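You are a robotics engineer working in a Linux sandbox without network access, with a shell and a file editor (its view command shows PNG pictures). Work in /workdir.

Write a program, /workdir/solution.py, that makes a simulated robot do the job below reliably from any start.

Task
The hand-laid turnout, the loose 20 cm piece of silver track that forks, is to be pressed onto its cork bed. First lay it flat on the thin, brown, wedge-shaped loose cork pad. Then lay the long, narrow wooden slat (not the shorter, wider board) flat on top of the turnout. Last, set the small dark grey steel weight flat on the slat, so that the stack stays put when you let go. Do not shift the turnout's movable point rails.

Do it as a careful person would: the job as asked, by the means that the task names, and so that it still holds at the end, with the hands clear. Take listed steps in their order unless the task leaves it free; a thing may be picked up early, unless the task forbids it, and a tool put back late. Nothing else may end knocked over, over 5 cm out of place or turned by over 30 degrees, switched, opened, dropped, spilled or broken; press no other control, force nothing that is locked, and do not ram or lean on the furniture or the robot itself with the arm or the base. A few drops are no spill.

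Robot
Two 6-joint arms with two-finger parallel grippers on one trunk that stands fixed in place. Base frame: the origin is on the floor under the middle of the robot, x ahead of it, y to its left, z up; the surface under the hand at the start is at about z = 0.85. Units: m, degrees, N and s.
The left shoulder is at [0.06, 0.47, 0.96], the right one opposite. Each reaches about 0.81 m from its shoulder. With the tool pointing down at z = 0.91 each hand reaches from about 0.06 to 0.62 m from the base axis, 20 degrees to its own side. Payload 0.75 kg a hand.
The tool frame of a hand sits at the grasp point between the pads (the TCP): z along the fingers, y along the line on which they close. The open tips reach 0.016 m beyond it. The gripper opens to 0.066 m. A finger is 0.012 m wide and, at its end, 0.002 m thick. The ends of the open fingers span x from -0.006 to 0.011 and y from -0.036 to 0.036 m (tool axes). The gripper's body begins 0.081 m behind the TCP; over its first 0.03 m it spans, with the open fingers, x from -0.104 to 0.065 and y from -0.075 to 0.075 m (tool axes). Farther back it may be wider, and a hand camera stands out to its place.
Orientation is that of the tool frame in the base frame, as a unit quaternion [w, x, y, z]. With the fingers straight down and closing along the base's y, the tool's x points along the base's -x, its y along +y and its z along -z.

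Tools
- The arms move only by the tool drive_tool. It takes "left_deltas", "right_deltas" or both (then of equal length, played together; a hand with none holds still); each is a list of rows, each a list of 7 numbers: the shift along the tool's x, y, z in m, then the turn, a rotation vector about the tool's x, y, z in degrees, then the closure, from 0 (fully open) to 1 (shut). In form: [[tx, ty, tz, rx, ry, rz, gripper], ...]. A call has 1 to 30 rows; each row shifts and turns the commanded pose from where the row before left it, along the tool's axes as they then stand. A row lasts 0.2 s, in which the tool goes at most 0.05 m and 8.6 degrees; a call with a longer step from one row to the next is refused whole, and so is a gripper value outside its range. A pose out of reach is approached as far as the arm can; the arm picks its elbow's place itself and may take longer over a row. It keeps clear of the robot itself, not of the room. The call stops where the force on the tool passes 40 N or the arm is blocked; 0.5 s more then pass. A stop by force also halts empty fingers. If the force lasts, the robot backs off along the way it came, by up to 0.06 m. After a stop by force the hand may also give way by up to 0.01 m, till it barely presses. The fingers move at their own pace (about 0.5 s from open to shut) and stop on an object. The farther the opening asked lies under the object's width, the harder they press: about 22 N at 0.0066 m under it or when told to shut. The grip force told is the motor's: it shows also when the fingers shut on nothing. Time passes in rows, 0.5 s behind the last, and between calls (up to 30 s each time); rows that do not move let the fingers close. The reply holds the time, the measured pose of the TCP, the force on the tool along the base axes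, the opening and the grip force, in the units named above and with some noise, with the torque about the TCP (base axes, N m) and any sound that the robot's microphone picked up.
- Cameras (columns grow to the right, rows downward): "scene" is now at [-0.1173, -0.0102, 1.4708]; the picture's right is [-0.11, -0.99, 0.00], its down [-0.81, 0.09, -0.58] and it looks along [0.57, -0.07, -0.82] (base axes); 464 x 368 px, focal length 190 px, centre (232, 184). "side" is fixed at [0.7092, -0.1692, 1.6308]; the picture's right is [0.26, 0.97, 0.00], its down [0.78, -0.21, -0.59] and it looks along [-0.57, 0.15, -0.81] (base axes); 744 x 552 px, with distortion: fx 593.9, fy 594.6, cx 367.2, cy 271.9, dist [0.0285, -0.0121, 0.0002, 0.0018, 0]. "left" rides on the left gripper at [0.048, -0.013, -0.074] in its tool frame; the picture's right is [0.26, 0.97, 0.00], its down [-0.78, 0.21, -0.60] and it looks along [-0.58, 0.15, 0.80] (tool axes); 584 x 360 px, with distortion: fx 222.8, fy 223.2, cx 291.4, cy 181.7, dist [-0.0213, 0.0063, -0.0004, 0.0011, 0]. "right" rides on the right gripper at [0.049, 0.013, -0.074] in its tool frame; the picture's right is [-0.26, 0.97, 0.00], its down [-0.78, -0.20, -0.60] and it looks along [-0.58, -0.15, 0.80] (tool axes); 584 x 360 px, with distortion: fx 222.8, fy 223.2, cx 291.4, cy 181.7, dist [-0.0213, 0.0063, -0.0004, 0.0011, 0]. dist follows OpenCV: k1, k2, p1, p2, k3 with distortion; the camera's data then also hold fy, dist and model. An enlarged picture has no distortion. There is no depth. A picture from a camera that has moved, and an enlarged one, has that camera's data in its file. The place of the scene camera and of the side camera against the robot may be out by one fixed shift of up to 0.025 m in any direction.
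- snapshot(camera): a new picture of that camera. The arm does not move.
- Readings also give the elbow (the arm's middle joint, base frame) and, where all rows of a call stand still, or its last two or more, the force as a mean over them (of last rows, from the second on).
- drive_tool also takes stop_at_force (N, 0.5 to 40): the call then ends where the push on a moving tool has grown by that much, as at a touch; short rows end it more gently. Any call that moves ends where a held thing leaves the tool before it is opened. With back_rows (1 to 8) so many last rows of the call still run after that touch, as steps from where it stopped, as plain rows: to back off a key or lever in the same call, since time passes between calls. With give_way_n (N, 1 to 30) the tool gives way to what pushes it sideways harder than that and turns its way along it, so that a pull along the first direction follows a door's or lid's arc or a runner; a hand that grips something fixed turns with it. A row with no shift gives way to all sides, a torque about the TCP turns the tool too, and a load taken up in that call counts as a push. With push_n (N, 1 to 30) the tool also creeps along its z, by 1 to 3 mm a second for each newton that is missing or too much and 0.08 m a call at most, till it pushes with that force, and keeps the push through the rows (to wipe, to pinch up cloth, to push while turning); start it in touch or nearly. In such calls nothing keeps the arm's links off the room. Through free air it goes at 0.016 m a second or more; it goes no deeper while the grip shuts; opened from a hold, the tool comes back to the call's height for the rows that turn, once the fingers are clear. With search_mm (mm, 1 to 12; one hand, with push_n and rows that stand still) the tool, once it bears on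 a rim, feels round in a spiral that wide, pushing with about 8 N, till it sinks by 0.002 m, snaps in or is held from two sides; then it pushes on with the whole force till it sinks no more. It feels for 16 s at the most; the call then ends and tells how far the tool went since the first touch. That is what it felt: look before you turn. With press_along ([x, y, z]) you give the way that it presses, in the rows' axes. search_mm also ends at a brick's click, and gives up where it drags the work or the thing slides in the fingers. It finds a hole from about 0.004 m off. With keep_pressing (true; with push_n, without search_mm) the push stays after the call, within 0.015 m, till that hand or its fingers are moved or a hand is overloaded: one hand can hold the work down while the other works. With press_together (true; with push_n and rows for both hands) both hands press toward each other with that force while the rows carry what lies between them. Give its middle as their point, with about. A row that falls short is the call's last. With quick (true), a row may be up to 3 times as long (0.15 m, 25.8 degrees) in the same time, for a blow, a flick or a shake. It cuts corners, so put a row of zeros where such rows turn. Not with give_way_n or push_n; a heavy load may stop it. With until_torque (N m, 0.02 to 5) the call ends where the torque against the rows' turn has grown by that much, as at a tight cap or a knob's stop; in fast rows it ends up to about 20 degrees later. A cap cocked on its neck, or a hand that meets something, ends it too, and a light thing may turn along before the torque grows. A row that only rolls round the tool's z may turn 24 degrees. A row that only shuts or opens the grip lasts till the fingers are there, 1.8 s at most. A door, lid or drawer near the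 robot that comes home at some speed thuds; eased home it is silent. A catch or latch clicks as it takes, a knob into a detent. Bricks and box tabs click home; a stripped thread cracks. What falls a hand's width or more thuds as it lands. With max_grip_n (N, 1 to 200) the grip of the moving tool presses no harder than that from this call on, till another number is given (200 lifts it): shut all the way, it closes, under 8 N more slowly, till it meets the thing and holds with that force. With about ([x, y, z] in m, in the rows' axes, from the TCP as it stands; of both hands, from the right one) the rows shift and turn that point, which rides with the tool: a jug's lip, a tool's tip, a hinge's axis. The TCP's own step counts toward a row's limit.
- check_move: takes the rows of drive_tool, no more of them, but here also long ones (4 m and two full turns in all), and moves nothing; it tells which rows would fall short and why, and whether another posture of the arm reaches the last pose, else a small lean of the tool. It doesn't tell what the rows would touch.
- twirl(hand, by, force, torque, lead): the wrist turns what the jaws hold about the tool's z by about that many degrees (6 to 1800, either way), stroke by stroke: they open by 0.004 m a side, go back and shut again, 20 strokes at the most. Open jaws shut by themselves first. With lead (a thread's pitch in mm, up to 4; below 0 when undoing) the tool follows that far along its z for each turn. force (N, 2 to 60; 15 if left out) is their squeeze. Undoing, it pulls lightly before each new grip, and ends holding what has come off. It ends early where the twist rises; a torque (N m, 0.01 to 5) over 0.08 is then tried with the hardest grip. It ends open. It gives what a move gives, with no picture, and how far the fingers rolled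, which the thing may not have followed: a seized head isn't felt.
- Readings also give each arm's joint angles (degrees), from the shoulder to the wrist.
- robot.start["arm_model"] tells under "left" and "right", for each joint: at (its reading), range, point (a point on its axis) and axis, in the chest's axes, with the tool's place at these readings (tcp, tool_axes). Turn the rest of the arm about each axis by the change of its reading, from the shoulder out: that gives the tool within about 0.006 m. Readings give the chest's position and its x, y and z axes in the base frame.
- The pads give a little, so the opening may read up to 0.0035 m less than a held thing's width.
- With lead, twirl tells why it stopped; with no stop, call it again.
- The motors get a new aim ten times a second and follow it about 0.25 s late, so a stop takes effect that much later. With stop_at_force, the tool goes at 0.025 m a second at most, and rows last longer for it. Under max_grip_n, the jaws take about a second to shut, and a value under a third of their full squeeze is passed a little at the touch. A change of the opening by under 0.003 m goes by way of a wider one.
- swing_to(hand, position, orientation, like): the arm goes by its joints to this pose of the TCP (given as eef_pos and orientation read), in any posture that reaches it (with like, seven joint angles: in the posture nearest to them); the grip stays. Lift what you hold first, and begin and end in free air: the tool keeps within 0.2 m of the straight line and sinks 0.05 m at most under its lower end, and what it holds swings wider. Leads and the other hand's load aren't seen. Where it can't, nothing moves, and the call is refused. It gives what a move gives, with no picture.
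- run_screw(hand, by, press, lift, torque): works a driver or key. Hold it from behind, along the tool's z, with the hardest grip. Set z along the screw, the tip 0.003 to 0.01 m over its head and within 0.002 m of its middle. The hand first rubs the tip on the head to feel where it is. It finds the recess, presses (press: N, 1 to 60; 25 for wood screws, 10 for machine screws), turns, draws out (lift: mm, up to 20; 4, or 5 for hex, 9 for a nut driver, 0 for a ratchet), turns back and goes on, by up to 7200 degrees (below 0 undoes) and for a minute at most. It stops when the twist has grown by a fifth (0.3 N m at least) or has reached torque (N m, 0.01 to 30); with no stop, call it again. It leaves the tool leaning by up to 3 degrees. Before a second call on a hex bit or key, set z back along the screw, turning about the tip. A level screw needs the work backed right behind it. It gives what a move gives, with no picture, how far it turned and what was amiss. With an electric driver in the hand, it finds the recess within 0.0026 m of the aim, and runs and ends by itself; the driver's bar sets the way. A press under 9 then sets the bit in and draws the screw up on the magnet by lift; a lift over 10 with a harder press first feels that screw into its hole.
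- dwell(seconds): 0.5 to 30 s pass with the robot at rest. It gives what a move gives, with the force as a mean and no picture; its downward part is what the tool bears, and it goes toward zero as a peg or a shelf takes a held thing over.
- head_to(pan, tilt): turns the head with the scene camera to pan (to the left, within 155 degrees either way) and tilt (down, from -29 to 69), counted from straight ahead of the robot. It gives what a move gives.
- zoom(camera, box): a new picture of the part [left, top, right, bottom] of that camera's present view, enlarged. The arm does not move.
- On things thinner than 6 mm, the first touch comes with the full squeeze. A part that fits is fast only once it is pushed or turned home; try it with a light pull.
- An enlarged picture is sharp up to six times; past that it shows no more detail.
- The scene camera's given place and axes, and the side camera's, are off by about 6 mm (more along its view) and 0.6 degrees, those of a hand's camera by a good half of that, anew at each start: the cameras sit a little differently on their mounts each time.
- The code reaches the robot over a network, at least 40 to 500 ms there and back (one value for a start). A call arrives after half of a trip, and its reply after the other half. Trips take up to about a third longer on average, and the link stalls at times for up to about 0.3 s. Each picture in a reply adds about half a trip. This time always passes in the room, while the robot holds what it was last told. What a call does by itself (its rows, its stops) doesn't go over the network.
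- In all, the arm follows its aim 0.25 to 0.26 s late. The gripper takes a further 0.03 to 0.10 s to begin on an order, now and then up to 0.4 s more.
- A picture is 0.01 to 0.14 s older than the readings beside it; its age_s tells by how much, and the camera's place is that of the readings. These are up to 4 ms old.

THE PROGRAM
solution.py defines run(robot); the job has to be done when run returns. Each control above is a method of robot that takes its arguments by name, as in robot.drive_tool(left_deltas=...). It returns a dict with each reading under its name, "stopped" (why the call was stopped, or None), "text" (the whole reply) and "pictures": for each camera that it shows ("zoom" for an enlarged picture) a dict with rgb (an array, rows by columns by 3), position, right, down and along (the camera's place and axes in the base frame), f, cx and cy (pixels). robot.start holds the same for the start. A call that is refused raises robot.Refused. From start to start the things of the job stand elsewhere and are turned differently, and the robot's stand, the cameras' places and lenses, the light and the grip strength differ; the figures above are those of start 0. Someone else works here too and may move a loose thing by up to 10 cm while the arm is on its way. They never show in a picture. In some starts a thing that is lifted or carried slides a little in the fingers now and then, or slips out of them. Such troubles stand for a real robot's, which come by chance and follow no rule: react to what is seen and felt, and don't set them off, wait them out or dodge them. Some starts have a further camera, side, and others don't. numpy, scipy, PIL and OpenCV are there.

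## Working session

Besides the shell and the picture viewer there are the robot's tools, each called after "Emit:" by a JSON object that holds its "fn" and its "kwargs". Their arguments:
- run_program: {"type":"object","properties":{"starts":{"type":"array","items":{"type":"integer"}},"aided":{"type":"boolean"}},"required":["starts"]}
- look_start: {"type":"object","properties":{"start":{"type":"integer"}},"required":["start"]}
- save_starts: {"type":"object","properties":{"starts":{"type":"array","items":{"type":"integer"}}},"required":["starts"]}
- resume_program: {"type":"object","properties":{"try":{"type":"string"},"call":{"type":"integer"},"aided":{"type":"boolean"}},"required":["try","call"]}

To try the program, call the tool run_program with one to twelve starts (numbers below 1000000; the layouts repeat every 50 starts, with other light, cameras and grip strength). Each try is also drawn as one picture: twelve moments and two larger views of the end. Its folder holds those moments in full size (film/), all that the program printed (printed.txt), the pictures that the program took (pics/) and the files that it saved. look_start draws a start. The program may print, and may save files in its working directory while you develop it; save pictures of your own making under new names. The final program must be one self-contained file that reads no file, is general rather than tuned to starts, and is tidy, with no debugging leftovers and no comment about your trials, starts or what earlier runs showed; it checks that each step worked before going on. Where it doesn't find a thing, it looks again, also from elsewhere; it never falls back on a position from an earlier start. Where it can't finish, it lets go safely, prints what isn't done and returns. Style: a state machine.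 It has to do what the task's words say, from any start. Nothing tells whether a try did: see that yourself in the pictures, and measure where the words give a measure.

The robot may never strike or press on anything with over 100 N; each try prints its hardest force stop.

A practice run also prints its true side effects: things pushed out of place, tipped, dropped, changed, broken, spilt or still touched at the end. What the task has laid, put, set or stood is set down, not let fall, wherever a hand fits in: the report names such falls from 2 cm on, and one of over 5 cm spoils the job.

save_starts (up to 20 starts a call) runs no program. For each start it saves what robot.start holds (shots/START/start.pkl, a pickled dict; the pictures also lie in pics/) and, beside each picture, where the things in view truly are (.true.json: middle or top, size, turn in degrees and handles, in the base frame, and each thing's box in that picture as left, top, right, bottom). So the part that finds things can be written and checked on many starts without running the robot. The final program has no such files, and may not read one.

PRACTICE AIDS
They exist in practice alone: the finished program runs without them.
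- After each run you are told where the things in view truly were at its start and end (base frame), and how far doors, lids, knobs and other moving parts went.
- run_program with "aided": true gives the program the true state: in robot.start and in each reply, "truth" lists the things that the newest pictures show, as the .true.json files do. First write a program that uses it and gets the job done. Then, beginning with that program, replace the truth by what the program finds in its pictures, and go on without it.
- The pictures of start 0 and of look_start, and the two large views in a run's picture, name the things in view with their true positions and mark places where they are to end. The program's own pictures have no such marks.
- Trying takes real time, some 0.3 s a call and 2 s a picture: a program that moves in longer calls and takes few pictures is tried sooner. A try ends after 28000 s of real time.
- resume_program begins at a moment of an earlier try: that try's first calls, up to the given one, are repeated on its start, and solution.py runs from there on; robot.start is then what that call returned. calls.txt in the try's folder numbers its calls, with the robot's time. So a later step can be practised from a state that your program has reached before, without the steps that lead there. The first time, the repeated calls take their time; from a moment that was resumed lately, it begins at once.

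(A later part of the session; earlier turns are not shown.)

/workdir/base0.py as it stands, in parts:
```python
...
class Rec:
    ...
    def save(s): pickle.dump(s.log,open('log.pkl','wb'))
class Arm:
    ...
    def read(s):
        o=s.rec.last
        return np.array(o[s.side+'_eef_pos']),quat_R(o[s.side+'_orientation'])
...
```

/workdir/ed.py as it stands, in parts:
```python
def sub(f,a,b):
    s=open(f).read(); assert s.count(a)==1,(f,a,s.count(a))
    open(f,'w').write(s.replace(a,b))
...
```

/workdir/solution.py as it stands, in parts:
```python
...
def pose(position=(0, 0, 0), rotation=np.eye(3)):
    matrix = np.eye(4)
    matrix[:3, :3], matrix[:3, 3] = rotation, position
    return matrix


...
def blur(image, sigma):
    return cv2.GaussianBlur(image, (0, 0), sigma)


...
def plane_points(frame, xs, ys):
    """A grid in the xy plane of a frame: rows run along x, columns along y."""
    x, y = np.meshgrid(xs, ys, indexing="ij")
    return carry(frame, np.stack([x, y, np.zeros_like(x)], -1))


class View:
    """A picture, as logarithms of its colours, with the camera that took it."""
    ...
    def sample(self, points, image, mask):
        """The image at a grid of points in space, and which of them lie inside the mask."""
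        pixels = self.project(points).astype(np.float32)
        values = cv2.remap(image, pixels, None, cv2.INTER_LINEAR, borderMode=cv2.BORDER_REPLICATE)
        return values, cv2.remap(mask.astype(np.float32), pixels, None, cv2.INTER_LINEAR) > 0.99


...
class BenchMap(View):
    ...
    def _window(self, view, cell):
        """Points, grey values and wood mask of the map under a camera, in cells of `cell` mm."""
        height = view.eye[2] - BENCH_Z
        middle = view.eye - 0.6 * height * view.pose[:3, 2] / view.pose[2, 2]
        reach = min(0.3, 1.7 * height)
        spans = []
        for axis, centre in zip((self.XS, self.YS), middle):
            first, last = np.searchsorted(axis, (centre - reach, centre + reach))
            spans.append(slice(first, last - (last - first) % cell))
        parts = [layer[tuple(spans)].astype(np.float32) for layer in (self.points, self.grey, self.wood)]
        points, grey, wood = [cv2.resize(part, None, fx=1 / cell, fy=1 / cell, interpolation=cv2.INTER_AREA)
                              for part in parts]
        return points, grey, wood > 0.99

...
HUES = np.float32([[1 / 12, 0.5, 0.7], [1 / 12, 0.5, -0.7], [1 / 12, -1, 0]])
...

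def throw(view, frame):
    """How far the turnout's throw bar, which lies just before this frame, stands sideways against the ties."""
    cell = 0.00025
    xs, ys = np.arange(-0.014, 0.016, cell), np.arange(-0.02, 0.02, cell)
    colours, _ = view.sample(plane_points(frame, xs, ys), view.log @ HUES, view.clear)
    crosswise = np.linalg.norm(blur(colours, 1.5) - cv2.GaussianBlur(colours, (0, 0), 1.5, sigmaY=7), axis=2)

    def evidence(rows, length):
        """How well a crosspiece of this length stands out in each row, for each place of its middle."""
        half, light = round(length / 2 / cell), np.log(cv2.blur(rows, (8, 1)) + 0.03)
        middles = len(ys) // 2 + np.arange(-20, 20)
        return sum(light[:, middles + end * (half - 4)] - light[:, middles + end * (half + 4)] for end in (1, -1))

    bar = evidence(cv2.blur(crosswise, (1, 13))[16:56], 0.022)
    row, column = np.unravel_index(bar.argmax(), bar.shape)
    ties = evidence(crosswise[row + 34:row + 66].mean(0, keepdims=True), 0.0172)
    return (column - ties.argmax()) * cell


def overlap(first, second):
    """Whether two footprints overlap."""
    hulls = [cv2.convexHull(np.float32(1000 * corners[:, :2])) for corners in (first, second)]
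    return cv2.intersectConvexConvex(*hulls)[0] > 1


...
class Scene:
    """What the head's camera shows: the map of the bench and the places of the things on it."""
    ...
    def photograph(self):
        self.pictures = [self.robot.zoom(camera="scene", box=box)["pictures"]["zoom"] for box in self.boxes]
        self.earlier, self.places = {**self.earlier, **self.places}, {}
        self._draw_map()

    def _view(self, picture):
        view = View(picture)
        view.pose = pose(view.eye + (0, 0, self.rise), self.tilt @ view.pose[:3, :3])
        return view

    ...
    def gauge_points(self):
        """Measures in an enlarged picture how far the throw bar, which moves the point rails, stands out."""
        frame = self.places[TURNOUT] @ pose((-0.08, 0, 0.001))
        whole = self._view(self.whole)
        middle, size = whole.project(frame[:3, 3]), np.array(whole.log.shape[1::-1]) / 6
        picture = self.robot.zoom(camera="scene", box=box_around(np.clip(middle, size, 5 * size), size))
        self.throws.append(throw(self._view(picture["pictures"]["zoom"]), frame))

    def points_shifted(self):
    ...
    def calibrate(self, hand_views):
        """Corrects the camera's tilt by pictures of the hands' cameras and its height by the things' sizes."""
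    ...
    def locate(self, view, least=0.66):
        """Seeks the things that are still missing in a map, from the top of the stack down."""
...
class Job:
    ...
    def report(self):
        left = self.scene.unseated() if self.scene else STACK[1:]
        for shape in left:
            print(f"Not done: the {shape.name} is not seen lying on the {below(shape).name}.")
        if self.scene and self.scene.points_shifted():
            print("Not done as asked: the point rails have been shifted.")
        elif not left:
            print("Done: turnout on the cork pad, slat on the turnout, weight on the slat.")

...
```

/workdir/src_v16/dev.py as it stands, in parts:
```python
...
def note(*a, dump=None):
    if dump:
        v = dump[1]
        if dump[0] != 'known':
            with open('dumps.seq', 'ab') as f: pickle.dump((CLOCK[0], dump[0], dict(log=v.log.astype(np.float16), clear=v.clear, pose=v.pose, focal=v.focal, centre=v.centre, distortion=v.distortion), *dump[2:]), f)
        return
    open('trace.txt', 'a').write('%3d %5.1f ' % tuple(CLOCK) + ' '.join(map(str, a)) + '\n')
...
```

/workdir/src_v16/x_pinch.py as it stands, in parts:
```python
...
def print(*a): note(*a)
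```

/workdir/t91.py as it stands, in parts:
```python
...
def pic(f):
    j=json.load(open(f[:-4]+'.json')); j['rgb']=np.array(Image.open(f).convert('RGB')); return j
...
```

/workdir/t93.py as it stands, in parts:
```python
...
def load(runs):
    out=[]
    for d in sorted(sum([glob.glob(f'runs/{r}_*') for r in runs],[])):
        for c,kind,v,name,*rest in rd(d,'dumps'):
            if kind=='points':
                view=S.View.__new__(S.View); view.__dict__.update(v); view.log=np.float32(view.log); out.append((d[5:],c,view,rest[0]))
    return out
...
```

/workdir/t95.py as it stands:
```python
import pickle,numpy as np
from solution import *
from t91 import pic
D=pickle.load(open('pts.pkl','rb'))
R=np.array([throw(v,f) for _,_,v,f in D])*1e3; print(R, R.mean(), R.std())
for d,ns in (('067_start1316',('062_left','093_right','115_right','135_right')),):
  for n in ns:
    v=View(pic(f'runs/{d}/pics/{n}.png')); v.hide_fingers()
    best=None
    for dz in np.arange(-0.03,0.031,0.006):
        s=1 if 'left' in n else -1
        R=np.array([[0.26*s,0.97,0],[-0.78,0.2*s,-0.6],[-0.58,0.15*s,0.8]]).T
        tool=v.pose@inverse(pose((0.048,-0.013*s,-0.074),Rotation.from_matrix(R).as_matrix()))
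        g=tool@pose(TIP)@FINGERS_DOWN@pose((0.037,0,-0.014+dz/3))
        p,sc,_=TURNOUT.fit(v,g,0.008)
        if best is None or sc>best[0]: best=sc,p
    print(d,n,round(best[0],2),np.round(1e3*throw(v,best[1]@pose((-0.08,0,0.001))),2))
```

View /workdir/runs/074_start1446/film.png

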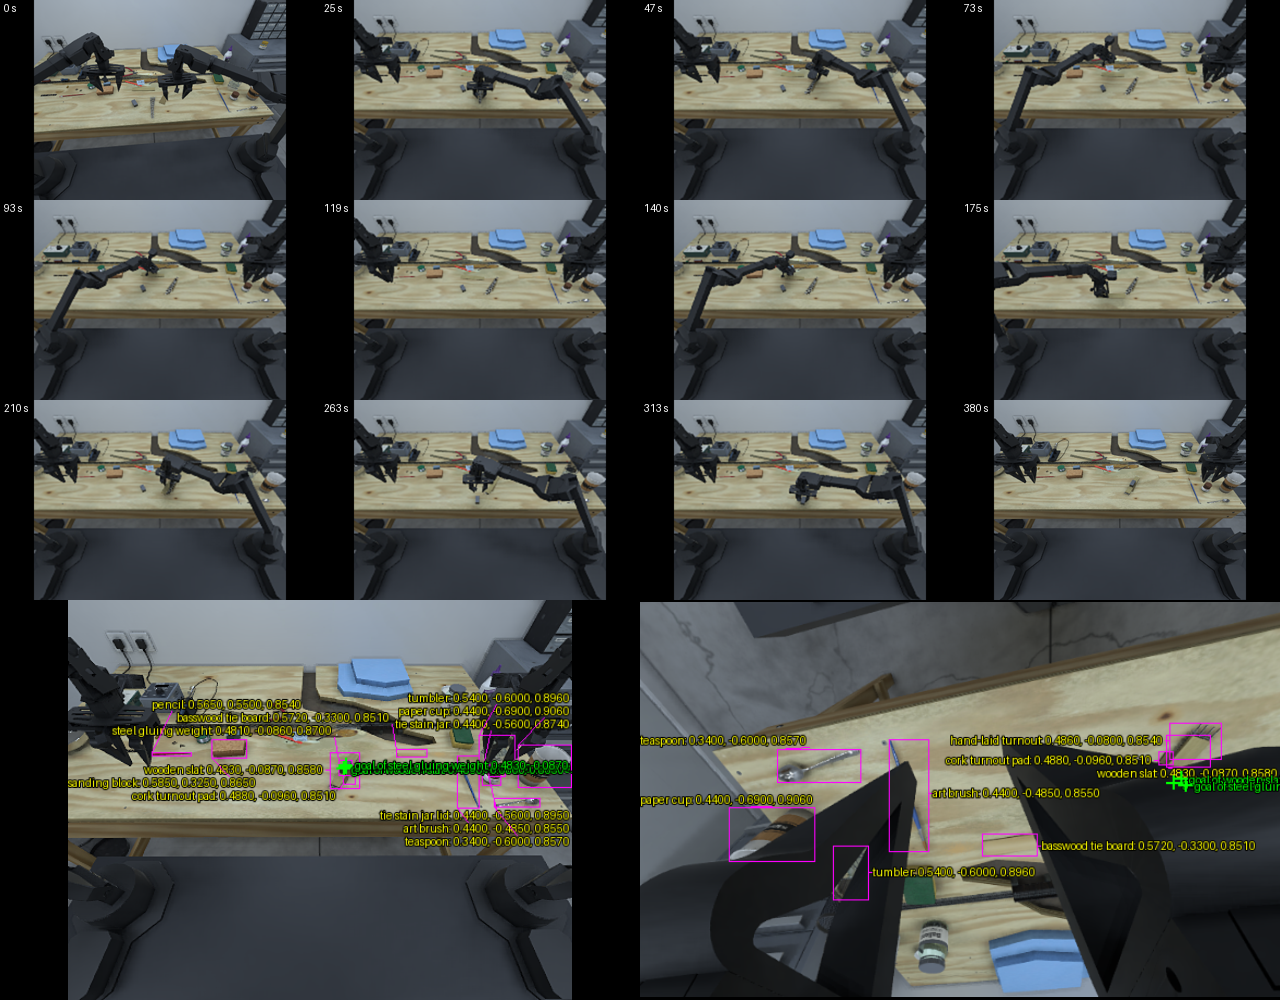

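```bash
cd /workdir && cat src/b_arm.py | sed -n 1,200p; cat t91.py | head -40
```

```text
# ---------------------------------------------------------------- arms

class Trouble(Exception):
    """A step did not work out; the job goes on from a fresh look at the bench."""


class Chain:
    """The kinematics of one arm, in its six moving joints (degrees)."""

    JOINTS = [0, 1, 3, 4, 5, 6]

    def __init__(self, model, chest):
        self.rest = np.array(model["at"])[self.JOINTS]
        self.points = carry(chest, model["point"])[self.JOINTS]
        axes = np.array(model["axis"])[self.JOINTS] @ chest[:3, :3].T
        self.axes = axes / np.linalg.norm(axes, axis=1)[:, None]
        self.tool = chest @ pose(model["tcp"], Rotation.from_matrix(np.array(model["tool_axes"]).T).as_matrix())

    def _links(self, joints):
        links = [np.eye(4)]
        for axis, point, angle in zip(self.axes, self.points, joints - self.rest):
            rotation = turn(axis * angle)
            links.append(links[-1] @ pose(point - rotation @ point, rotation))
        return links

    def forward(self, joints):
        return self._links(joints)[-1] @ self.tool

    def solve(self, target, joints):
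        """The joints nearest to the given ones that reach the target, or come as near as they can."""
        joints = np.array(joints, float)
        for _ in range(30):
            links = self._links(joints)
            tool = links[-1] @ self.tool
            shift, spin = gap(tool, target)
            if np.abs(shift).max() < 1e-5 and np.abs(spin).max() < 2e-3:
                break
            axes = np.array([link[:3, :3] @ axis for link, axis in zip(links, self.axes)])
            levers = tool[:3, 3] - [carry(link, point) for link, point in zip(links, self.points)]
            jacobian = np.vstack([np.cross(axes, levers).T, axes.T])
            error = np.append(np.degrees(shift), spin)
            step = np.linalg.solve(jacobian.T @ jacobian + 1e-6 * np.eye(6), jacobian.T @ error)
            joints += step * min(1, 25 / np.abs(step).max())
            joints[2] = max(joints[2], 19)
        return joints


class Arm:
    """One arm, steered by where its hand truly is on the bench map.

    Each picture of the hand's camera refines the model of the joints' offsets. Friction holds
    each joint back by a lag that depends on the way it turns; the commands lead by that lag.
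    """

    MODEL_SPREAD = np.array([2.0] * 6 + [0.001] * 3 + [0.3] * 3 + [0.015, 0.015, 0.003] + [0.3, 0.3, 0.6])
    LAG = np.array([[-0.15, 0.28, -0.03, -0.1, -0.3, -0.15],       # of a joint that turns up
                    [0.15, 2.45, 0.85, 0.1, 0.22, 0.15]])          # of one that turns down
    DEAD_BAND = np.array([0.08, 0.25, 0.15, 0.2, 0.2, 0.3])        # no joint is reversed for less
    # From shoulder to wrist. The straighter the arm, the sooner its friction reads as a force that stops it.
    EASY_STRETCH, SAFE_STRETCH, FULL_STRETCH = 0.555, 0.586, 0.599

    def __init__(self, robot, side):
        start = robot.start
        self.robot, self.side = robot, side
        self.chain = Chain(start["arm_model"][side],
                           pose(start["chest position"], np.array(start["chest axes"]).T))
        self.shoulder = self.chain.points[1]
        self.lag, self.drift, self.way = self.LAG, np.zeros((2, 6)), np.zeros(6)
        self.asked_opening, self.easy_stretch = FULL_OPENING, self.EASY_STRETCH
        self.sightings = []
        self.model, self.nudge = np.zeros(18), np.eye(4)
        self._read(start)
        self.aim = self.joints.copy()
        view = View(start["pictures"][side])
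        view.pose = inverse(self.reading) @ view.pose
        view.fit_fingers(self.opening)
        self.mount = view.pose

    def _read(self, reply):
        w, x, y, z = reply[self.side + "_orientation"]
        self.reading = pose(reply[self.side + "_eef_pos"], Rotation.from_quat([x, y, z, w]).as_matrix())
        self.joints = self.chain.solve(self.reading, np.array(reply[self.side + "_joint angles"])[Chain.JOINTS])
        self.opening = reply[self.side + "_gripper_width"]
        self.grip_force = reply[self.side + "_grasp_force"]
        self.bears = reply[self.side + "_ft_force"][2] > 15     # more than the joints' friction accounts for

    # ---- where the hand is

    @staticmethod
    def _frames(model):
        """The map's pose against the robot and the camera's against its drawn place."""
        middle = np.array([0.35, 0, BENCH_Z])
        rotation = turn(model[15:18])
        return pose(middle + model[12:15] - rotation @ middle, rotation), pose(model[6:9], turn(model[9:12]))

    def _predict(self, model, joints):
        outer, inner = self._frames(model)
        return outer @ self.chain.forward(joints + model[:6]) @ inner

    @property
    def hand(self):
        return self.nudge @ self._predict(self.model, self.joints)

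    def joints_for(self, hand, near):
        outer, inner = self._frames(self.model)
        target = inverse(self.nudge @ outer) @ hand @ inverse(inner)
        return self.chain.solve(target, near + self.model[:6]) - self.model[:6]

    def learn(self, view, joints):
        """Takes in a registered picture of the hand's camera, made at these joints."""
        hand = view.pose @ inverse(self.mount)
        self.sightings = [sighting for sighting in self.sightings[-11:]
                          if np.abs(sighting[0] - joints).max() > 3] + [(joints, hand)]

        def misfit(scaled):
            gaps = [gap(self._predict(scaled * self.MODEL_SPREAD, at), seen) for at, seen in self.sightings]
            return np.concatenate([scaled] + [np.append(shift / 0.0005, spin / 0.12) for shift, spin in gaps])

        self.model = least_squares(misfit, self.model / self.MODEL_SPREAD, max_nfev=4).x * self.MODEL_SPREAD
        self.nudge = hand @ inverse(self._predict(self.model, joints))

    def look(self, bench, held=None):
        """A picture of the hand's camera with its true pose. `held` are the corners of a load, in the hand's frame."""
        view = View(self.robot.snapshot(camera=self.side)["pictures"][self.side])
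        view.hide_fingers()
        for search in (False, True):
            view.pose = self.hand @ self.mount
            backdrop = view if held is None else view.without(carry(self.hand, held))
            equations = bench.register(backdrop, search)
            if equations and self._credible(backdrop, equations[0]):
                note('   look', *[g * k for g, k in zip(gap(self.hand, backdrop.pose @ inverse(self.mount)), (1e3, 1))], search)
                self.learn(backdrop, self.joints)
                break
            note('   registration failed', search)
        view.pose = self.hand @ self.mount
        return view

    def _credible(self, view, matrix):
        """Whether to believe a registered view: one that rests on little grain has to agree with the model."""
        vague = np.trace(np.linalg.inv(matrix[:6, :6])[:3, :3]) > 0.00012 ** 2
        return not (vague and self.sightings and np.linalg.norm(gap(self.hand @ self.mount, view.pose)[1]) > 1.2)

    def bearing(self, places):
        """Direction and distance from the shoulder to places on the map, as complex numbers."""
        return places - self._shoulder() @ (1, 1j, 0)

    def _shoulder(self):
        return carry(self.nudge @ self._frames(self.model)[0], self.shoulder)

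    def stretch(self, wrists, height):
        """How far from the shoulder the wrist is at these places (complex) and this height."""
        return np.hypot(np.abs(self.bearing(wrists)), height - self._shoulder()[2])

    def within_reach(self, hand):
        """The hand's pose, drawn toward the shoulder as far as it takes to keep the elbow well bent."""
        wrist = carry(hand, (0, 0, -HAND_LENGTH))
        out = self.bearing(wrist @ (1, 1j, 0))
        reach = np.sqrt((self.easy_stretch + 0.023) ** 2 - (wrist[2] - self._shoulder()[2]) ** 2)
        back = out * min(0, reach / abs(out) - 1)
        return pose((back.real, back.imag, 0)) @ hand

    def leaning(self, hand):
        """The hand's pose, leant about the fingertips toward the shoulder if it is out of reach otherwise."""
        tip = pose(carry(hand, TIP))
        axis = -1j * np.exp(1j * np.angle(self.bearing(tip[:3, 3] @ (1, 1j, 0))))
        for angle in range(13):
            leant = tip @ pose(rotation=turn((angle * axis.real, angle * axis.imag, 0))) @ inverse(tip) @ hand
            wrist = carry(leant, (0, 0, -HAND_LENGTH))
            if self.stretch(wrist @ (1, 1j, 0), wrist[2] + 0.015) < self.SAFE_STRETCH:
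                break
        return leant

    # ---- moving

    def _drive(self, aims, **options):
        """Sends one row for each set of commanded joints."""
        rows, last = [], self.chain.forward(self.aim)
        closure = float(np.clip(1 - self.asked_opening / FULL_OPENING, 0, 1))
        for aim in aims:
            goal = self.chain.forward(aim)
            shift, spin = gap(last, goal)
            count = int(max(np.linalg.norm(shift) / 0.048, np.linalg.norm(spin) / 8.4)) + 1
            for step in [between(last, goal, (k + 1) / count) for k in range(count)]:
                delta = inverse(last) @ step
                rows.append([*map(float, delta[:3, 3]), *map(float, turn_vector(delta[:3, :3])), closure])
                last = step
        for first in range(0, len(rows), 30):
            reply = self.robot.drive_tool(**{self.side + "_deltas": rows[first:first + 30]}, **options)
            self._read(reply)
            if reply["stopped"]:
                self.aim, self.way = self.joints.copy(), np.zeros(6)
                if "force" in reply["stopped"]:
                    self.easy_stretch = max(self.easy_stretch - 0.008, 0.53)
                raise Trouble(f"{self.side} arm: {reply['stopped']}")
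        self.aim = aims[-1]

    def _load(self, hand):
        """Each joint's lag against its usual one: the shoulder's grows with the reach."""
# offline: scene and plans from the pictures of a try
import sys,json,glob,pickle,numpy as np
from PIL import Image
import solution as S
S.note=lambda *a,dump=None: print(*a) if a and (a[0] in('PLAN','   crossing')) else None
def pic(f):
    j=json.load(open(f[:-4]+'.json')); j['rgb']=np.array(Image.open(f).convert('RGB')); return j
def setup(d,layout):
    st=pickle.load(open(f'shots/{layout}/start.pkl','rb'))
    Z=sorted(glob.glob(f'runs/{d}/pics/*_zoom.png'))
    class R:
        start=st; Refused=KeyError; q=Z[:2]
        def head_to(s,**k): pass
        def snapshot(s,camera): return {'pictures':{'scene':pic(f'runs/{d}/pics/004_scene.png')}}
        def zoom(s,**k): return {'pictures':{'zoom':pic(s.q.pop(0))}}
    r=R(); job=S.Job(r); job.scene=S.Scene(r); job.scene.gauge_points=lambda:None
    job.scene.calibrate([])
    def at(n):
        i=[z.split('/')[-1][:3] for z in Z].index(n); r.q=Z[i:i+2]; job.scene.photograph(); job.scene.locate(job.scene.bench)
        print(n,{k.name:(np.round(v[:2,3],3).tolist(),round(S.yaw_of(v))) for k,v in job.scene.places.items()})
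    return job,at
if __name__=='__main__':
    job,at=setup('067_start1316',16)
    for n in ('019','056','165','192','310','371'):
        at(n)
        if job.scene.unseated(): job.decide()
    job,at=setup('071_start1315',15)
    at('171'); at('202')
    job.scene.places[S.TURNOUT]=S.TURNOUT.find(job.scene.bench); print(job.scene.places[S.TURNOUT]); job.decide()
```

```bash
cd /workdir && python3 -c "
from PIL import Image
import numpy as np,glob
I=[np.array(Image.open(f'runs/074_start1408/pics/{n}_zoom.png').convert('RGB')) for n in ('011','046','102','145')]
print([i.shape for i in I])
Image.fromarray(np.vstack([np.hstack(I[:2]),np.hstack(I[2:])])).save('v_a.png')
print(sorted(glob.glob('runs/074_start1446/pics/*.png'))[:40])
"
```

```text
[(368, 464, 3), (368, 464, 3), (368, 464, 3), (368, 464, 3)]
['runs/074_start1446/pics/000_left.png', 'runs/074_start1446/pics/000_right.png', 'runs/074_start1446/pics/000_scene.png', 'runs/074_start1446/pics/000_side.png', 'runs/074_start1446/pics/004_scene.png', 'runs/074_start1446/pics/005_zoom.png', 'runs/074_start1446/pics/006_zoom.png', 'runs/074_start1446/pics/007_zoom.png', 'runs/074_start1446/pics/009_zoom.png', 'runs/074_start1446/pics/010_zoom.png', 'runs/074_start1446/pics/012_right.png', 'runs/074_start1446/pics/015_right.png', 'runs/074_start1446/pics/029_right.png', 'runs/074_start1446/pics/032_right.png', 'runs/074_start1446/pics/035_right.png', 'runs/074_start1446/pics/044_zoom.png', 'runs/074_start1446/pics/045_zoom.png', 'runs/074_start1446/pics/046_zoom.png', 'runs/074_start1446/pics/049_left.png', 'runs/074_start1446/pics/051_left.png', 'runs/074_start1446/pics/056_zoom.png', 'runs/074_start1446/pics/057_zoom.png', 'runs/074_start1446/pics/058_zoom.png', 'runs/074_start1446/pics/061_left.png', 'runs/074_start1446/pics/063_left.png',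 'runs/074_start1446/pics/068_zoom.png', 'runs/074_start1446/pics/069_zoom.png', 'runs/074_start1446/pics/070_zoom.png', 'runs/074_start1446/pics/073_left.png', 'runs/074_start1446/pics/075_left.png', 'runs/074_start1446/pics/100_zoom.png', 'runs/074_start1446/pics/101_zoom.png', 'runs/074_start1446/pics/102_zoom.png', 'runs/074_start1446/pics/105_left.png', 'runs/074_start1446/pics/108_left.png', 'runs/074_start1446/pics/129_zoom.png', 'runs/074_start1446/pics/130_zoom.png', 'runs/074_start1446/pics/131_zoom.png', 'runs/074_start1446/pics/134_left.png', 'runs/074_start1446/pics/136_left.png']
```

View /workdir/v_a.png

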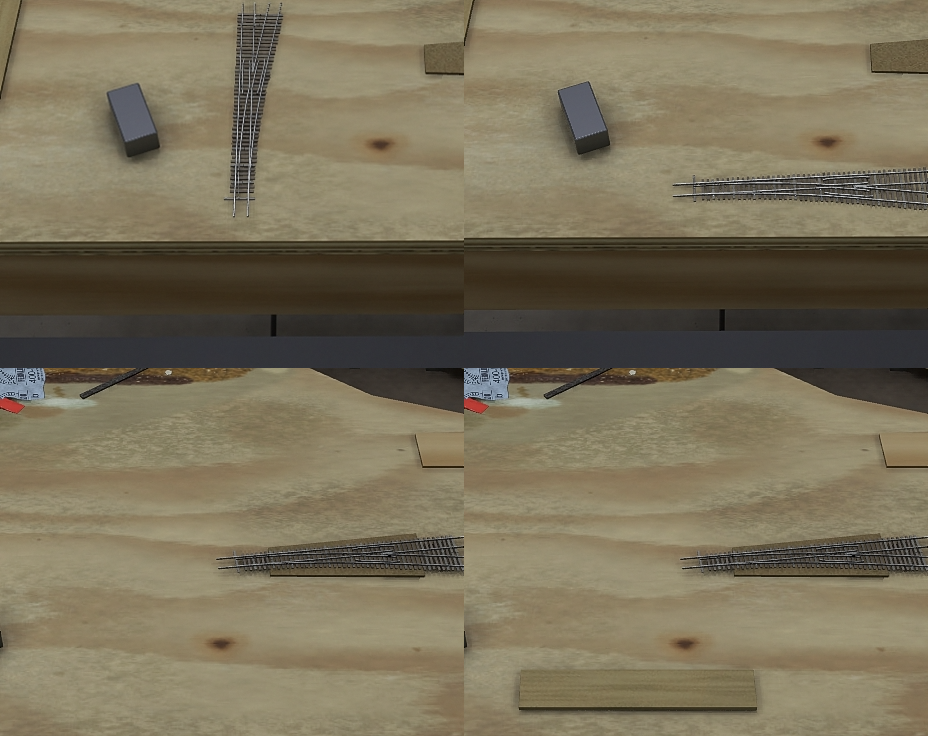

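```bash
cd /workdir && cat > t96.py <<'EOF'
import glob,pickle,sys,numpy as np
import solution as S
from t91 import pic
from multiprocessing import Pool
def one(d):
    Z=sorted(glob.glob(f'{d}/pics/*_zoom.png'))
    num=[int(z.split('/')[-1][:3]) for z in Z]
    class R:
        q=Z[:2]
        def head_to(s,**k): pass
        def snapshot(s,camera): return {'pictures':{'scene':pic(sorted(glob.glob(f'{d}/pics/*_scene.png'))[1])}}
        def zoom(s,**k): return {'pictures':{'zoom':pic(s.q.pop(0))}}
    r=R(); sc=S.Scene(r); sc.calibrate([S.View(pic(f'{d}/pics/000_{s}.png')) for s in ('left','right')])
    out=[]
    for i,z in enumerate(Z):
        p=pic(z)
        if p['f']>900:
            r.q=Z[i-2:i]; sc.photograph(); sc.locate(sc.bench)
            if S.TURNOUT in sc.places: out.append((d[5:],num[i],sc._view(p),sc.places[S.TURNOUT]@S.pose((-0.08,0,0.001))))
    return out
if __name__=='__main__':
    with Pool(4) as P: D=sum(P.map(one,sorted(glob.glob('runs/%s_*'%sys.argv[1]))),[])
    pickle.dump(D,open('pts%s.pkl'%sys.argv[1],'wb')); print(len(D))
EOF
time python3 t96.py 074
cat > t97.py <<'EOF'
import pickle,numpy as np,cv2
from solution import *
def throw2(view, frame):
    cell = 0.00025
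    xs, ys = np.arange(-0.014, 0.016, cell), np.arange(-0.02, 0.02, cell)
    colours, _ = view.sample(plane_points(frame, xs, ys), view.log @ HUES, view.clear)
    crosswise = np.linalg.norm(blur(colours, 1.5) - cv2.GaussianBlur(colours, (0, 0), 1.5, sigmaY=7), axis=2)
    def evidence(rows, length):
        half, light = round(length / 2 / cell), np.log(cv2.blur(rows, (8, 1)) + 0.03)
        middles = len(ys) // 2 + np.arange(-20, 20)
        return np.array([light[:, middles + end * (half - 4)] - light[:, middles + end * (half + 4)] for end in (1, -1)])
    b2 = evidence(cv2.blur(crosswise, (1, 13))[16:56], 0.022); bar=b2.sum(0)
    row, column = np.unravel_index(bar.argmax(), bar.shape)
    t2 = evidence(crosswise[row + 34:row + 66].mean(0, keepdims=True), 0.0172); ties=t2.sum(0)
    return (column - ties.argmax()) * cell*1e3, *b2[:,row,column], *t2[:,0,ties.argmax()], row, (ties.argmax()-20)/4
if __name__=='__main__':
  np.set_printoptions(suppress=True,precision=2)
  for d,c,v,f in pickle.load(open('pts.pkl','rb'))+pickle.load(open('pts074.pkl','rb')): print(d,c,np.array(throw2(v,f)))
EOF
python3 t97.py
```

```text
45
073_start1316 9 [ 1.25  1.    0.97  1.02  0.97 18.   -1.25]
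073_start1316 42 [ 0.75  0.74  0.38  0.71  0.07 16.   -0.75]
073_start1316 79 [ 1.25  0.85  0.68  0.71  0.49 20.   -1.25]
073_start1316 111 [ 1.25  0.85  0.66  0.71  0.49 20.   -1.25]
073_start1316 139 [ 1.    0.88  0.65  0.8   0.43 20.   -1.  ]
073_start1316 169 [ 1.    0.81  0.65  0.79  0.41 20.   -1.  ]
073_start1316 208 [ 1.25  0.87  0.6   0.77  0.42 19.   -1.  ]
073_start1320 9 [ 1.    0.71  0.66  0.68  0.58 17.   -1.  ]
073_start1320 40 [ 1.25  0.65  0.71  0.54  0.65 19.   -1.5 ]
073_start1320 72 [ 1.25  0.67  0.73  0.54  0.67 18.   -1.5 ]
073_start1321 9 [ 1.25  0.84  0.8   0.81  0.72 16.   -1.25]
073_start1321 36 [ 1.25  0.66  0.58  0.59  0.56 21.   -0.25]
073_start1323 9 [ 1.25  0.81  0.76  0.82  0.82 17.   -1.25]
073_start1323 44 [ 0.5   0.72  0.74  0.83  0.73 32.   -1.  ]
073_start1323 73 [ 0.25  0.7   0.78  0.9   0.64 32.   -0.75]
073_start1324 9 [ 1.    0.67  0.65  0.58  0.58 19.   -1.  ]
073_start1324 32 [ 1.25  0.73  0.65  0.63  0.61 18.   -1.25]
073_start1324 52 [ 1.25  0.64  0.56  0.53  0.53 17.   -1.75]
073_start1324 88 [ 0.5   0.54  0.58  0.44  0.43 25.   -0.75]
073_start1324 122 [ 0.5   0.58  0.58  0.43  0.44 25.   -0.75]
073_start1326 9 [ 1.    0.71  0.71  0.7   0.67 18.   -1.  ]
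073_start1326 44 [ 1.    0.77  0.76  0.76  0.69 22.   -0.75]
073_start1326 73 [ 1.    0.79  0.77  0.75  0.71 22.   -0.75]
073_start1327 9 [ 1.    0.79  0.74  0.77  0.72 18.   -1.  ]
073_start1327 48 [ 1.25  0.6   0.68  0.61  0.54 21.   -0.75]
073_start1327 58 [ 1.25  0.61  0.64  0.66  0.52 21.   -0.75]
073_start1327 89 [ 1.25  0.6   0.67  0.63  0.56 21.   -0.75]
073_start1328 9 [ 1.    0.78  0.7   0.85  0.77 18.   -1.  ]
073_start1328 49 [ 1.    1.08  0.91  0.85  0.73 21.   -1.  ]
073_start1328 70 [ 0.75  1.11  0.98  0.85  0.73 21.   -1.  ]
073_start1328 97 [ 0.75  1.08  0.94  0.83  0.7  21.   -1.  ]
073_start1329 9 [ 1.25  0.9   0.75  0.75  0.67 17.   -1.25]
073_start1329 45 [ 1.5   0.92  0.98  0.37  0.74 26.   -1.25]
073_start1329 82 [ 1.25  0.85  1.01  0.44  0.78 23.   -1.  ]
073_start1330 9 [ 1.25  0.8   0.72  0.74  0.65 18.   -1.25]
073_start1330 19 [ 1.25  0.83  0.76  0.86  0.86 18.   -1.5 ]
073_start1330 56 [ 1.25  0.64  0.34  0.33  0.21 21.   -1.25]
073_start1330 95 [ 1.25  0.56  0.41  0.44  0.37 25.   -0.75]
073_start1330 126 [ 1.5   0.57  0.45  0.48  0.38 25.   -1.  ]
074_start1400 10 [ 1.25  1.14  0.96  0.62  1.27 16.   -1.25]
074_start1400 50 [ 1.25  0.39  0.43  0.42  0.46 22.    0.  ]
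074_start1400 89 [ 1.25  0.38  0.41  0.4   0.48 22.    0.  ]
074_start1403 10 [ 1.25  0.85  0.6   0.57  0.62 18.   -1.25]
074_start1403 48 [ 1.25  0.44  0.47  0.45  0.37 20.   -1.75]
074_start1403 78 [ 1.25  0.46  0.48  0.47  0.37 20.   -1.75]
074_start1403 116 [ 1.25  0.43  0.48  0.48  0.4  19.   -1.75]
074_start1408 11 [ 1.    0.85  0.71  0.69  0.82 16.   -1.  ]
074_start1408 46 [ 3.75  0.28  0.99  0.38  0.11 20.   -3.75]
074_start1408 102 [ 2.75  0.19  0.71  0.19  0.66 39.   -1.5 ]
074_start1408 145 [ 3.    0.58  0.27  0.28  0.81 22.   -1.5 ]
074_start1412 11 [ 1.    0.61  0.53  0.76  1.1  18.   -1.  ]
074_start1412 53 [ 1.5   0.65  0.83  0.71  0.61 18.   -2.  ]
074_start1412 96 [ 1.5   0.65  0.88  0.71  0.61 18.   -2.  ]
074_start1416 10 [ 1.25  0.87  0.71  0.65  0.68 16.   -1.25]
074_start1416 40 [ 0.75  0.66  0.28  0.56  0.06 18.   -1.25]
074_start1416 84 [ 1.25  0.68  0.51  0.54  0.4  18.   -2.75]
074_start1416 131 [ 1.25  0.65  0.53  0.59  0.37 18.   -2.75]
074_start1419 10 [ 1.    0.71  0.48  0.51  0.44 18.   -1.  ]
074_start1419 56 [ 0.75  0.34  0.56  0.2   0.53 21.   -0.75]
074_start1419 103 [ 0.75  0.39  0.59  0.22  0.52 21.   -0.75]
074_start1419 115 [ 0.75  0.39  0.53  0.18  0.56 21.   -0.75]
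074_start1422 11 [ 1.25  1.03  0.89  1.13  1.17 15.   -1.25]
074_start1422 46 [ 1.    0.67  0.71  0.7   0.65 24.    0.25]
074_start1431 10 [ 1.25  1.06  0.79  0.76  0.99 16.   -1.5 ]
074_start1431 23 [ 1.    0.68  0.64  0.73  0.63 17.   -1.5 ]
074_start1431 65 [ 1.    0.79  0.63  0.85  0.61 17.   -1.25]
074_start1431 102 [ 1.    0.78  0.66  0.83  0.62 17.   -1.25]
074_start1435 10 [ 1.    0.87  0.84  1.69  0.96 18.   -1.  ]
074_start1435 49 [ 1.    0.78  1.13  1.24  1.1  16.   -0.5 ]
074_start1435 83 [ 1.    0.8   1.19  1.24  1.09 16.   -0.5 ]
074_start1440 10 [ 1.5   0.05  1.26  0.93  0.73 39.   -0.75]
074_start1440 49 [ 1.    1.05  0.66  0.98  0.85 16.   -1.  ]
074_start1440 90 [ 2.25  0.78  0.28  0.55  0.44 21.   -2.75]
074_start1440 132 [ 2.25  0.78  0.21  0.59  0.46 20.   -2.75]
074_start1446 10 [ 1.25  1.36  1.34  1.22  1.12 16.   -1.25]
074_start1446 46 [ 1.25  0.95  1.19  0.93  1.26 16.   -1.25]
074_start1446 58 [ 1.25  0.89  1.09  0.92  1.27 16.   -1.25]
074_start1446 70 [ 1.25  0.86  1.12  0.91  1.31 16.   -1.25]
074_start1446 102 [ 1.25  0.88  1.22  0.9   1.24 16.   -1.25]
074_start1446 131 [ 1.25  0.85  1.25  0.88  1.26 16.   -1.25]
074_start1446 162 [ 1.25  0.92  1.17  0.93  1.26 16.   -1.25]
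074_start1449 10 [ 1.    0.84  0.76  0.72  1.02 17.   -1.25]
074_start1449 56 [ 1.    0.82  0.67  0.77  0.36 17.   -3.  ]
074_start1449 95 [ 1.    0.75  0.68  0.76  0.37 21.   -3.  ]
real	1m17.792s
user	2m23.300s
sys	0m2.022s
```

```bash
cd /workdir && python3 -c "
from PIL import Image
import numpy as np,glob,json
N=('049','051','063','075')
I=[np.array(Image.open(f'runs/074_start1446/pics/{n}_left.png').convert('RGB')) for n in N]
Image.fromarray(np.vstack([np.hstack(I[:2]),np.hstack(I[2:])])).save('v_b.png')
for n in N:
  j=json.load(open(f'runs/074_start1446/pics/{n}_left.json')); print(j['position'],j['along'])
"
```

```text
[0.5342, 0.0922, 0.9804] [0.8661, -0.4466, -0.2244]
[0.5374, 0.0925, 0.9064] [0.8662, -0.4472, -0.2233]
[0.537, 0.0919, 0.9048] [0.8644, -0.4511, -0.2223]
[0.5365, 0.0797, 0.906] [0.8575, -0.4631, -0.2242]
```

View /workdir/v_b.png

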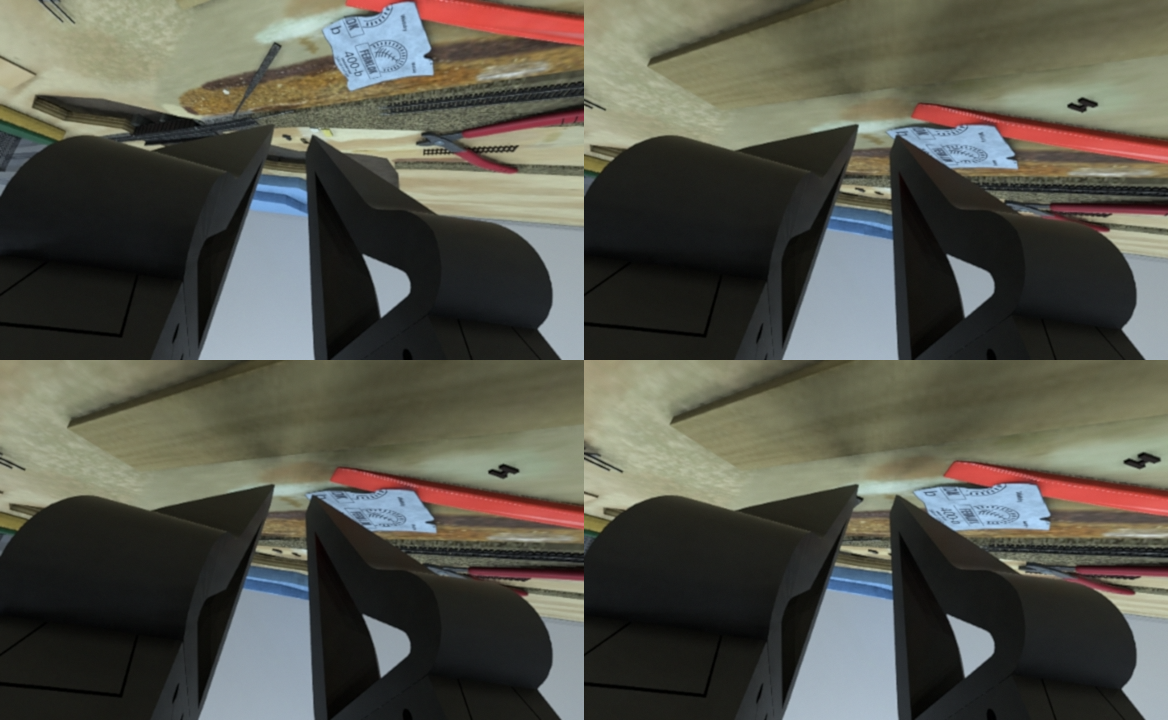

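```bash
cd /workdir && cat > e2.py <<'EOF'
from ed import *
sub(Z,'''        middle = view.eye - 0.6 * height * view.pose[:3, 2] / view.pose[2, 2]
''','''        middle = view.eye + 0.6 * height * view.pose[:3, 2] / max(-view.pose[2, 2], 0.35)
''')
s=open(A).read()
a=s.index('def throw('); b=s.index('def overlap(')
s=s[:a]+'''def throw(view, frame):
    """How far the throw bar, which lies just before this frame, stands sideways against the ties; None if unclear."""
    cell = 0.00025
    xs, ys = np.arange(-0.014, 0.016, cell), np.arange(-0.02, 0.02, cell)
    colours, _ = view.sample(plane_points(frame, xs, ys), view.log @ HUES, view.clear)
    crosswise = np.linalg.norm(blur(colours, 1.5) - cv2.GaussianBlur(colours, (0, 0), 1.5, sigmaY=7), axis=2)

    def crosspiece(rows, length):
        """The row and the place at which a crosspiece of this length shows best, and its fainter end's contrast."""
        half, light = round(length / 2 / cell), np.log(cv2.blur(rows, (8, 1)) + 0.03)
        middles = len(ys) // 2 + np.arange(-20, 20)
        left, right = [light[:, middles + end * (half - 4)] - light[:, middles + end * (half + 4)] for end in (1, -1)]
        row, column = np.unravel_index((left + right).argmax(), left.shape)
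        return row, ys[middles[column]], min(left[row, column], right[row, column])

    row, bar, bar_contrast = crosspiece(cv2.blur(crosswise, (1, 13))[16:56], 0.022)
    _, ties, tie_contrast = crosspiece(crosswise[row + 34:row + 66].mean(0, keepdims=True), 0.0172)
    return bar - ties if min(bar_contrast, tie_contrast) > 0.35 else None


'''+s[b:]
open(A,'w').write(s)
sub(C,'''        self.throws.append(throw(self._view(picture["pictures"]["zoom"]), frame))
''','''        reading = throw(self._view(picture["pictures"]["zoom"]), frame)
        if reading is not None:
            self.throws.append(reading)
''')
sub(C,'the point rails have been shifted.','the point rails look shifted.')
EOF
python3 e2.py && python3 mkfinal.py && sed -i 's/^R=np.array(\[throw.*/print([None if (t:=throw(v,f)) is None else round(float(t)*1e3,2) for _,_,v,f in D+pickle.load(open("pts074.pkl","rb"))])/; s/np.round(1e3\*throw(v,best\[1\]@pose((-0.08,0,0.001))),2)/throw(v,best[1]@pose((-0.08,0,0.001)))/' t95.py && python3 t95.py; awk 'length>120' solution.py; sed -n 200,340p src/b_arm.py
```

```text
[1.25, None, 1.25, 1.25, 1.0, 1.0, 1.25, 1.0, 1.25, 1.25, 1.25, 1.25, 1.25, 0.5, 0.25, 1.0, 1.25, 1.25, 0.5, 0.5, 1.0, 1.0, 1.0, 1.0, 1.25, 1.25, 1.25, 1.0, 1.0, 0.75, 0.75, 1.25, 1.5, 1.25, 1.25, 1.25, None, 1.25, 1.5, 1.25, 1.25, 1.25, 1.25, 1.25, 1.25, 1.25, 1.0, None, None, None, 1.0, 1.5, 1.5, 1.25, None, 1.25, 1.25, 1.0, None, None, None, 1.25, 1.0, 1.25, 1.0, 1.0, 1.0, 1.0, 1.0, 1.0, None, 1.0, None, None, 1.25, 1.25, 1.25, 1.25, 1.25, 1.25, 1.25, 1.0, 1.0, 1.0]
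067_start1316 062_left 0.86 0.0012500000000000011
067_start1316 093_right 0.88 0.0012500000000000011
067_start1316 115_right 0.86 0.0030000000000000027
067_start1316 135_right 0.86 0.0030000000000000027
        """Each joint's lag against its usual one: the shoulder's grows with the reach."""
        return np.array([1, np.linalg.norm((hand[:3, 3] - self.shoulder)[:2]) / 0.5, 1, 1, 1, 1])

    def _follow(self, hands, free):
        """Leads the hand through the poses, a row each. In free air it also learns the lags."""
        joints, aim, aims, start = self.joints, self.aim, [], self.hand[:3, 3]
        for hand in hands:
            goal = self.joints_for(hand, joints)
            moving = ((goal - joints) * self.way > 0) | (np.abs(goal - joints) > self.DEAD_BAND)
            self.way = np.where(moving, np.sign(goal - joints), self.way)
            lags = self._load(hand) * self.lag + np.exp(-np.linalg.norm(hand[:3, 3] - start) / 0.02) * self.drift
            aim = np.where(moving, goal - np.where(self.way > 0, *lags), aim)
            joints = np.where(moving, goal, joints)
            aims.append(aim)
        self._drive(aims + aims[-1:])
        if free:
            extra = np.clip(self.joints - self.aim - self._load(self.hand) * self.lag, -0.6, 0.6)
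            extra *= [self.way > 0, self.way < 0]
            self.lag, self.drift = self.lag + 0.12 * extra, 0.7 * extra

    def twist(self, hand):
        """How far the hand is turned against the line of the arm; the wrist cannot pass half a turn."""
        return wrap(yaw_of(hand @ FINGERS_DOWN) - np.angle(self.bearing(hand[:3, 3] @ (1, 1j, 0)), deg=True))

    def swing(self, start, goal):
        """The hand's turn about the vertical between two poses, the way round that the wrist allows."""
        twist = self.twist(goal) - self.twist(start)
        return twist + wrap(yaw_of(goal @ FINGERS_DOWN) - yaw_of(start @ FINGERS_DOWN) - twist)

    def route(self, *goals, step=0.025):
        """The hand's poses on straight ways from one goal to the next."""
        hands = [self.hand]
        for goal in goals:
            start = hands[-1]
            swing = self.swing(start, goal)
            unturned = pose(goal[:3, 3], turn((0, 0, -swing)) @ goal[:3, :3])
            shift, lean = gap(start, unturned)
            count = int(max(np.linalg.norm(shift) / step, np.linalg.norm(lean) / 4, abs(swing) / 7)) + 1
            for share in np.arange(1, count + 1) / count:
                hand = between(start, unturned, share)
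                hands.append(pose(hand[:3, 3], turn((0, 0, share * swing)) @ hand[:3, :3]))
        return hands

    def move(self, *goals, step=0.025, free=True):
        self._follow(self.route(*goals, step=step)[1:], free)

    def height_over(self, goal):
        return self.hand[2, 3] - goal[2, 3]

    def settle(self, goal, height):
        """Corrects the hand until it stands over the goal at about this height, or bears on something."""
        for _ in range(6):
            shift, spin = gap(self.hand, goal)
            now = self.height_over(goal)
            note('   settle', shift * 1e3, spin)
            aligned = np.hypot(*shift[:2]) < 0.0013 and np.abs(spin).max() < 0.7
            if self.bears or aligned and -0.003 < now - height < 0.0015:
                return
            self.move(raised(goal, now - 0.0003 if -0.002 < now - height < 0 else height), step=0.003)
        if np.hypot(*gap(self.hand, goal)[0][:2]) > 0.004:
            raise Trouble(f"the {self.side} hand does not get to its goal")

    def _sink(self, goal, depth):
        """Lowers the hand toward the goal and past it, yielding the height asked for after each small step."""
        height = self.height_over(goal)
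        while height > -depth:
            height = min(height, self.height_over(goal)) - np.clip(height / 3, 0.001, 0.004)
            self.move(raised(goal, height), step=0.002, free=height > 0.003)
            note('   down %.1f' % (height * 1e3), gap(goal, self.hand)[0] * 1e3, gap(goal, self.hand)[1])
            yield height

    def lower(self, goal):
        """Lowers the hand until it is at the goal, bears on something, or stalls though asked to go past it."""
        for height in self._sink(goal, 0.003):
            if self.height_over(goal) < 0.0007 or self.bears or height < min(self.height_over(goal) - 0.003, 0):
                return

    def rest(self, share=1.0):
        """Takes a share of the lead out of the joints' commands, so that the hand creeps or presses less."""
        neutral = self.joints - self._load(self.hand) * self.lag.mean(0)
        self._drive([self.aim + share * (neutral - self.aim)])
        self.way = np.zeros(6)

    def touch(self, goal, opening):
        """Lowers the hand until it stalls or the fingertips rub, which shows as force in a short closing stroke."""
        self.asked_opening = opening + 0.0035
        for height in self._sink(goal, 0.008):
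            if self.height_over(goal) > height + 0.008:
                raise Trouble(f"the {self.side} fingers have come down on something")
            if min(height, self.height_over(goal)) < 0.002:
                self.set_opening(opening)
                note('   rub %.1f %.1f' % (self.grip_force, 1e3 * (self.opening - opening)))
                if self.grip_force > 0.9 or height < min(self.height_over(goal) - 0.0036, -0.002):
                    return
                self.asked_opening = opening + 0.0035
        raise Trouble(f"the {self.side} hand finds nothing to land on")

    def upright(self, x, y, z):
        """The hand pointing down, with y counted toward the arm's own side."""
        return pose((x, y if self.side == "left" else -y, z)) @ FINGERS_DOWN

    def park(self):
        """Swings the hand out of the head's view, by its joints."""
        target = self.upright(0.26, 0.37, 1.12)
        x, y, z, w = Rotation.from_matrix(target[:3, :3]).as_quat()
        like = np.insert(self.chain.solve(target, self.chain.rest), 2, 0)
        self._read(self.robot.swing_to(hand=self.side, position=[float(v) for v in target[:3, 3]],
                                       orientation=[float(v) for v in (w, x, y, z)],
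                                       like=[float(v) for v in like]))
        self.aim, self.way = self.chain.solve(target, self.joints), np.zeros(6)

    def set_opening(self, opening, limit=200):
        self.asked_opening = opening
        self._drive([self.aim], max_grip_n=limit)

    def slacken(self):
        """Grips so lightly that a heavy load creeps down its last millimetres and lands without a bump."""
        self._drive([self.aim] * 80, max_grip_n=1)

    def pinch(self, width):
        """Closes slowly, so as not to jolt the thing, and squeezes once it is there. Tells whether it is."""
        for limit in (7, 7, 7, 7, 7, 11, 16):
            self.set_opening(width - 0.005, limit)
            note('   pinch', limit, '%.1f %.1f' % (self.opening * 1e3, self.grip_force))
            if self.opening < width + 0.0004:
                break
            if self.grip_force > 3:     # the fingertips stick on the bench and must not snap shut as they come free
                self.asked_opening = self.opening
                self.rest(0.12)
        if abs(self.opening - width) < 0.003:
            self.set_opening(0)
            note('   squeeze %.1f %.1f' % (self.opening * 1e3, self.grip_force))
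        return abs(self.opening - width) < 0.003
```

```bash
cd /workdir && python3 -m py_compile solution.py && grep -c "note(" solution.py; cp solution.py final_v17.py; rm -rf src_v17; cp -r src src_v17
```

```text
0
```

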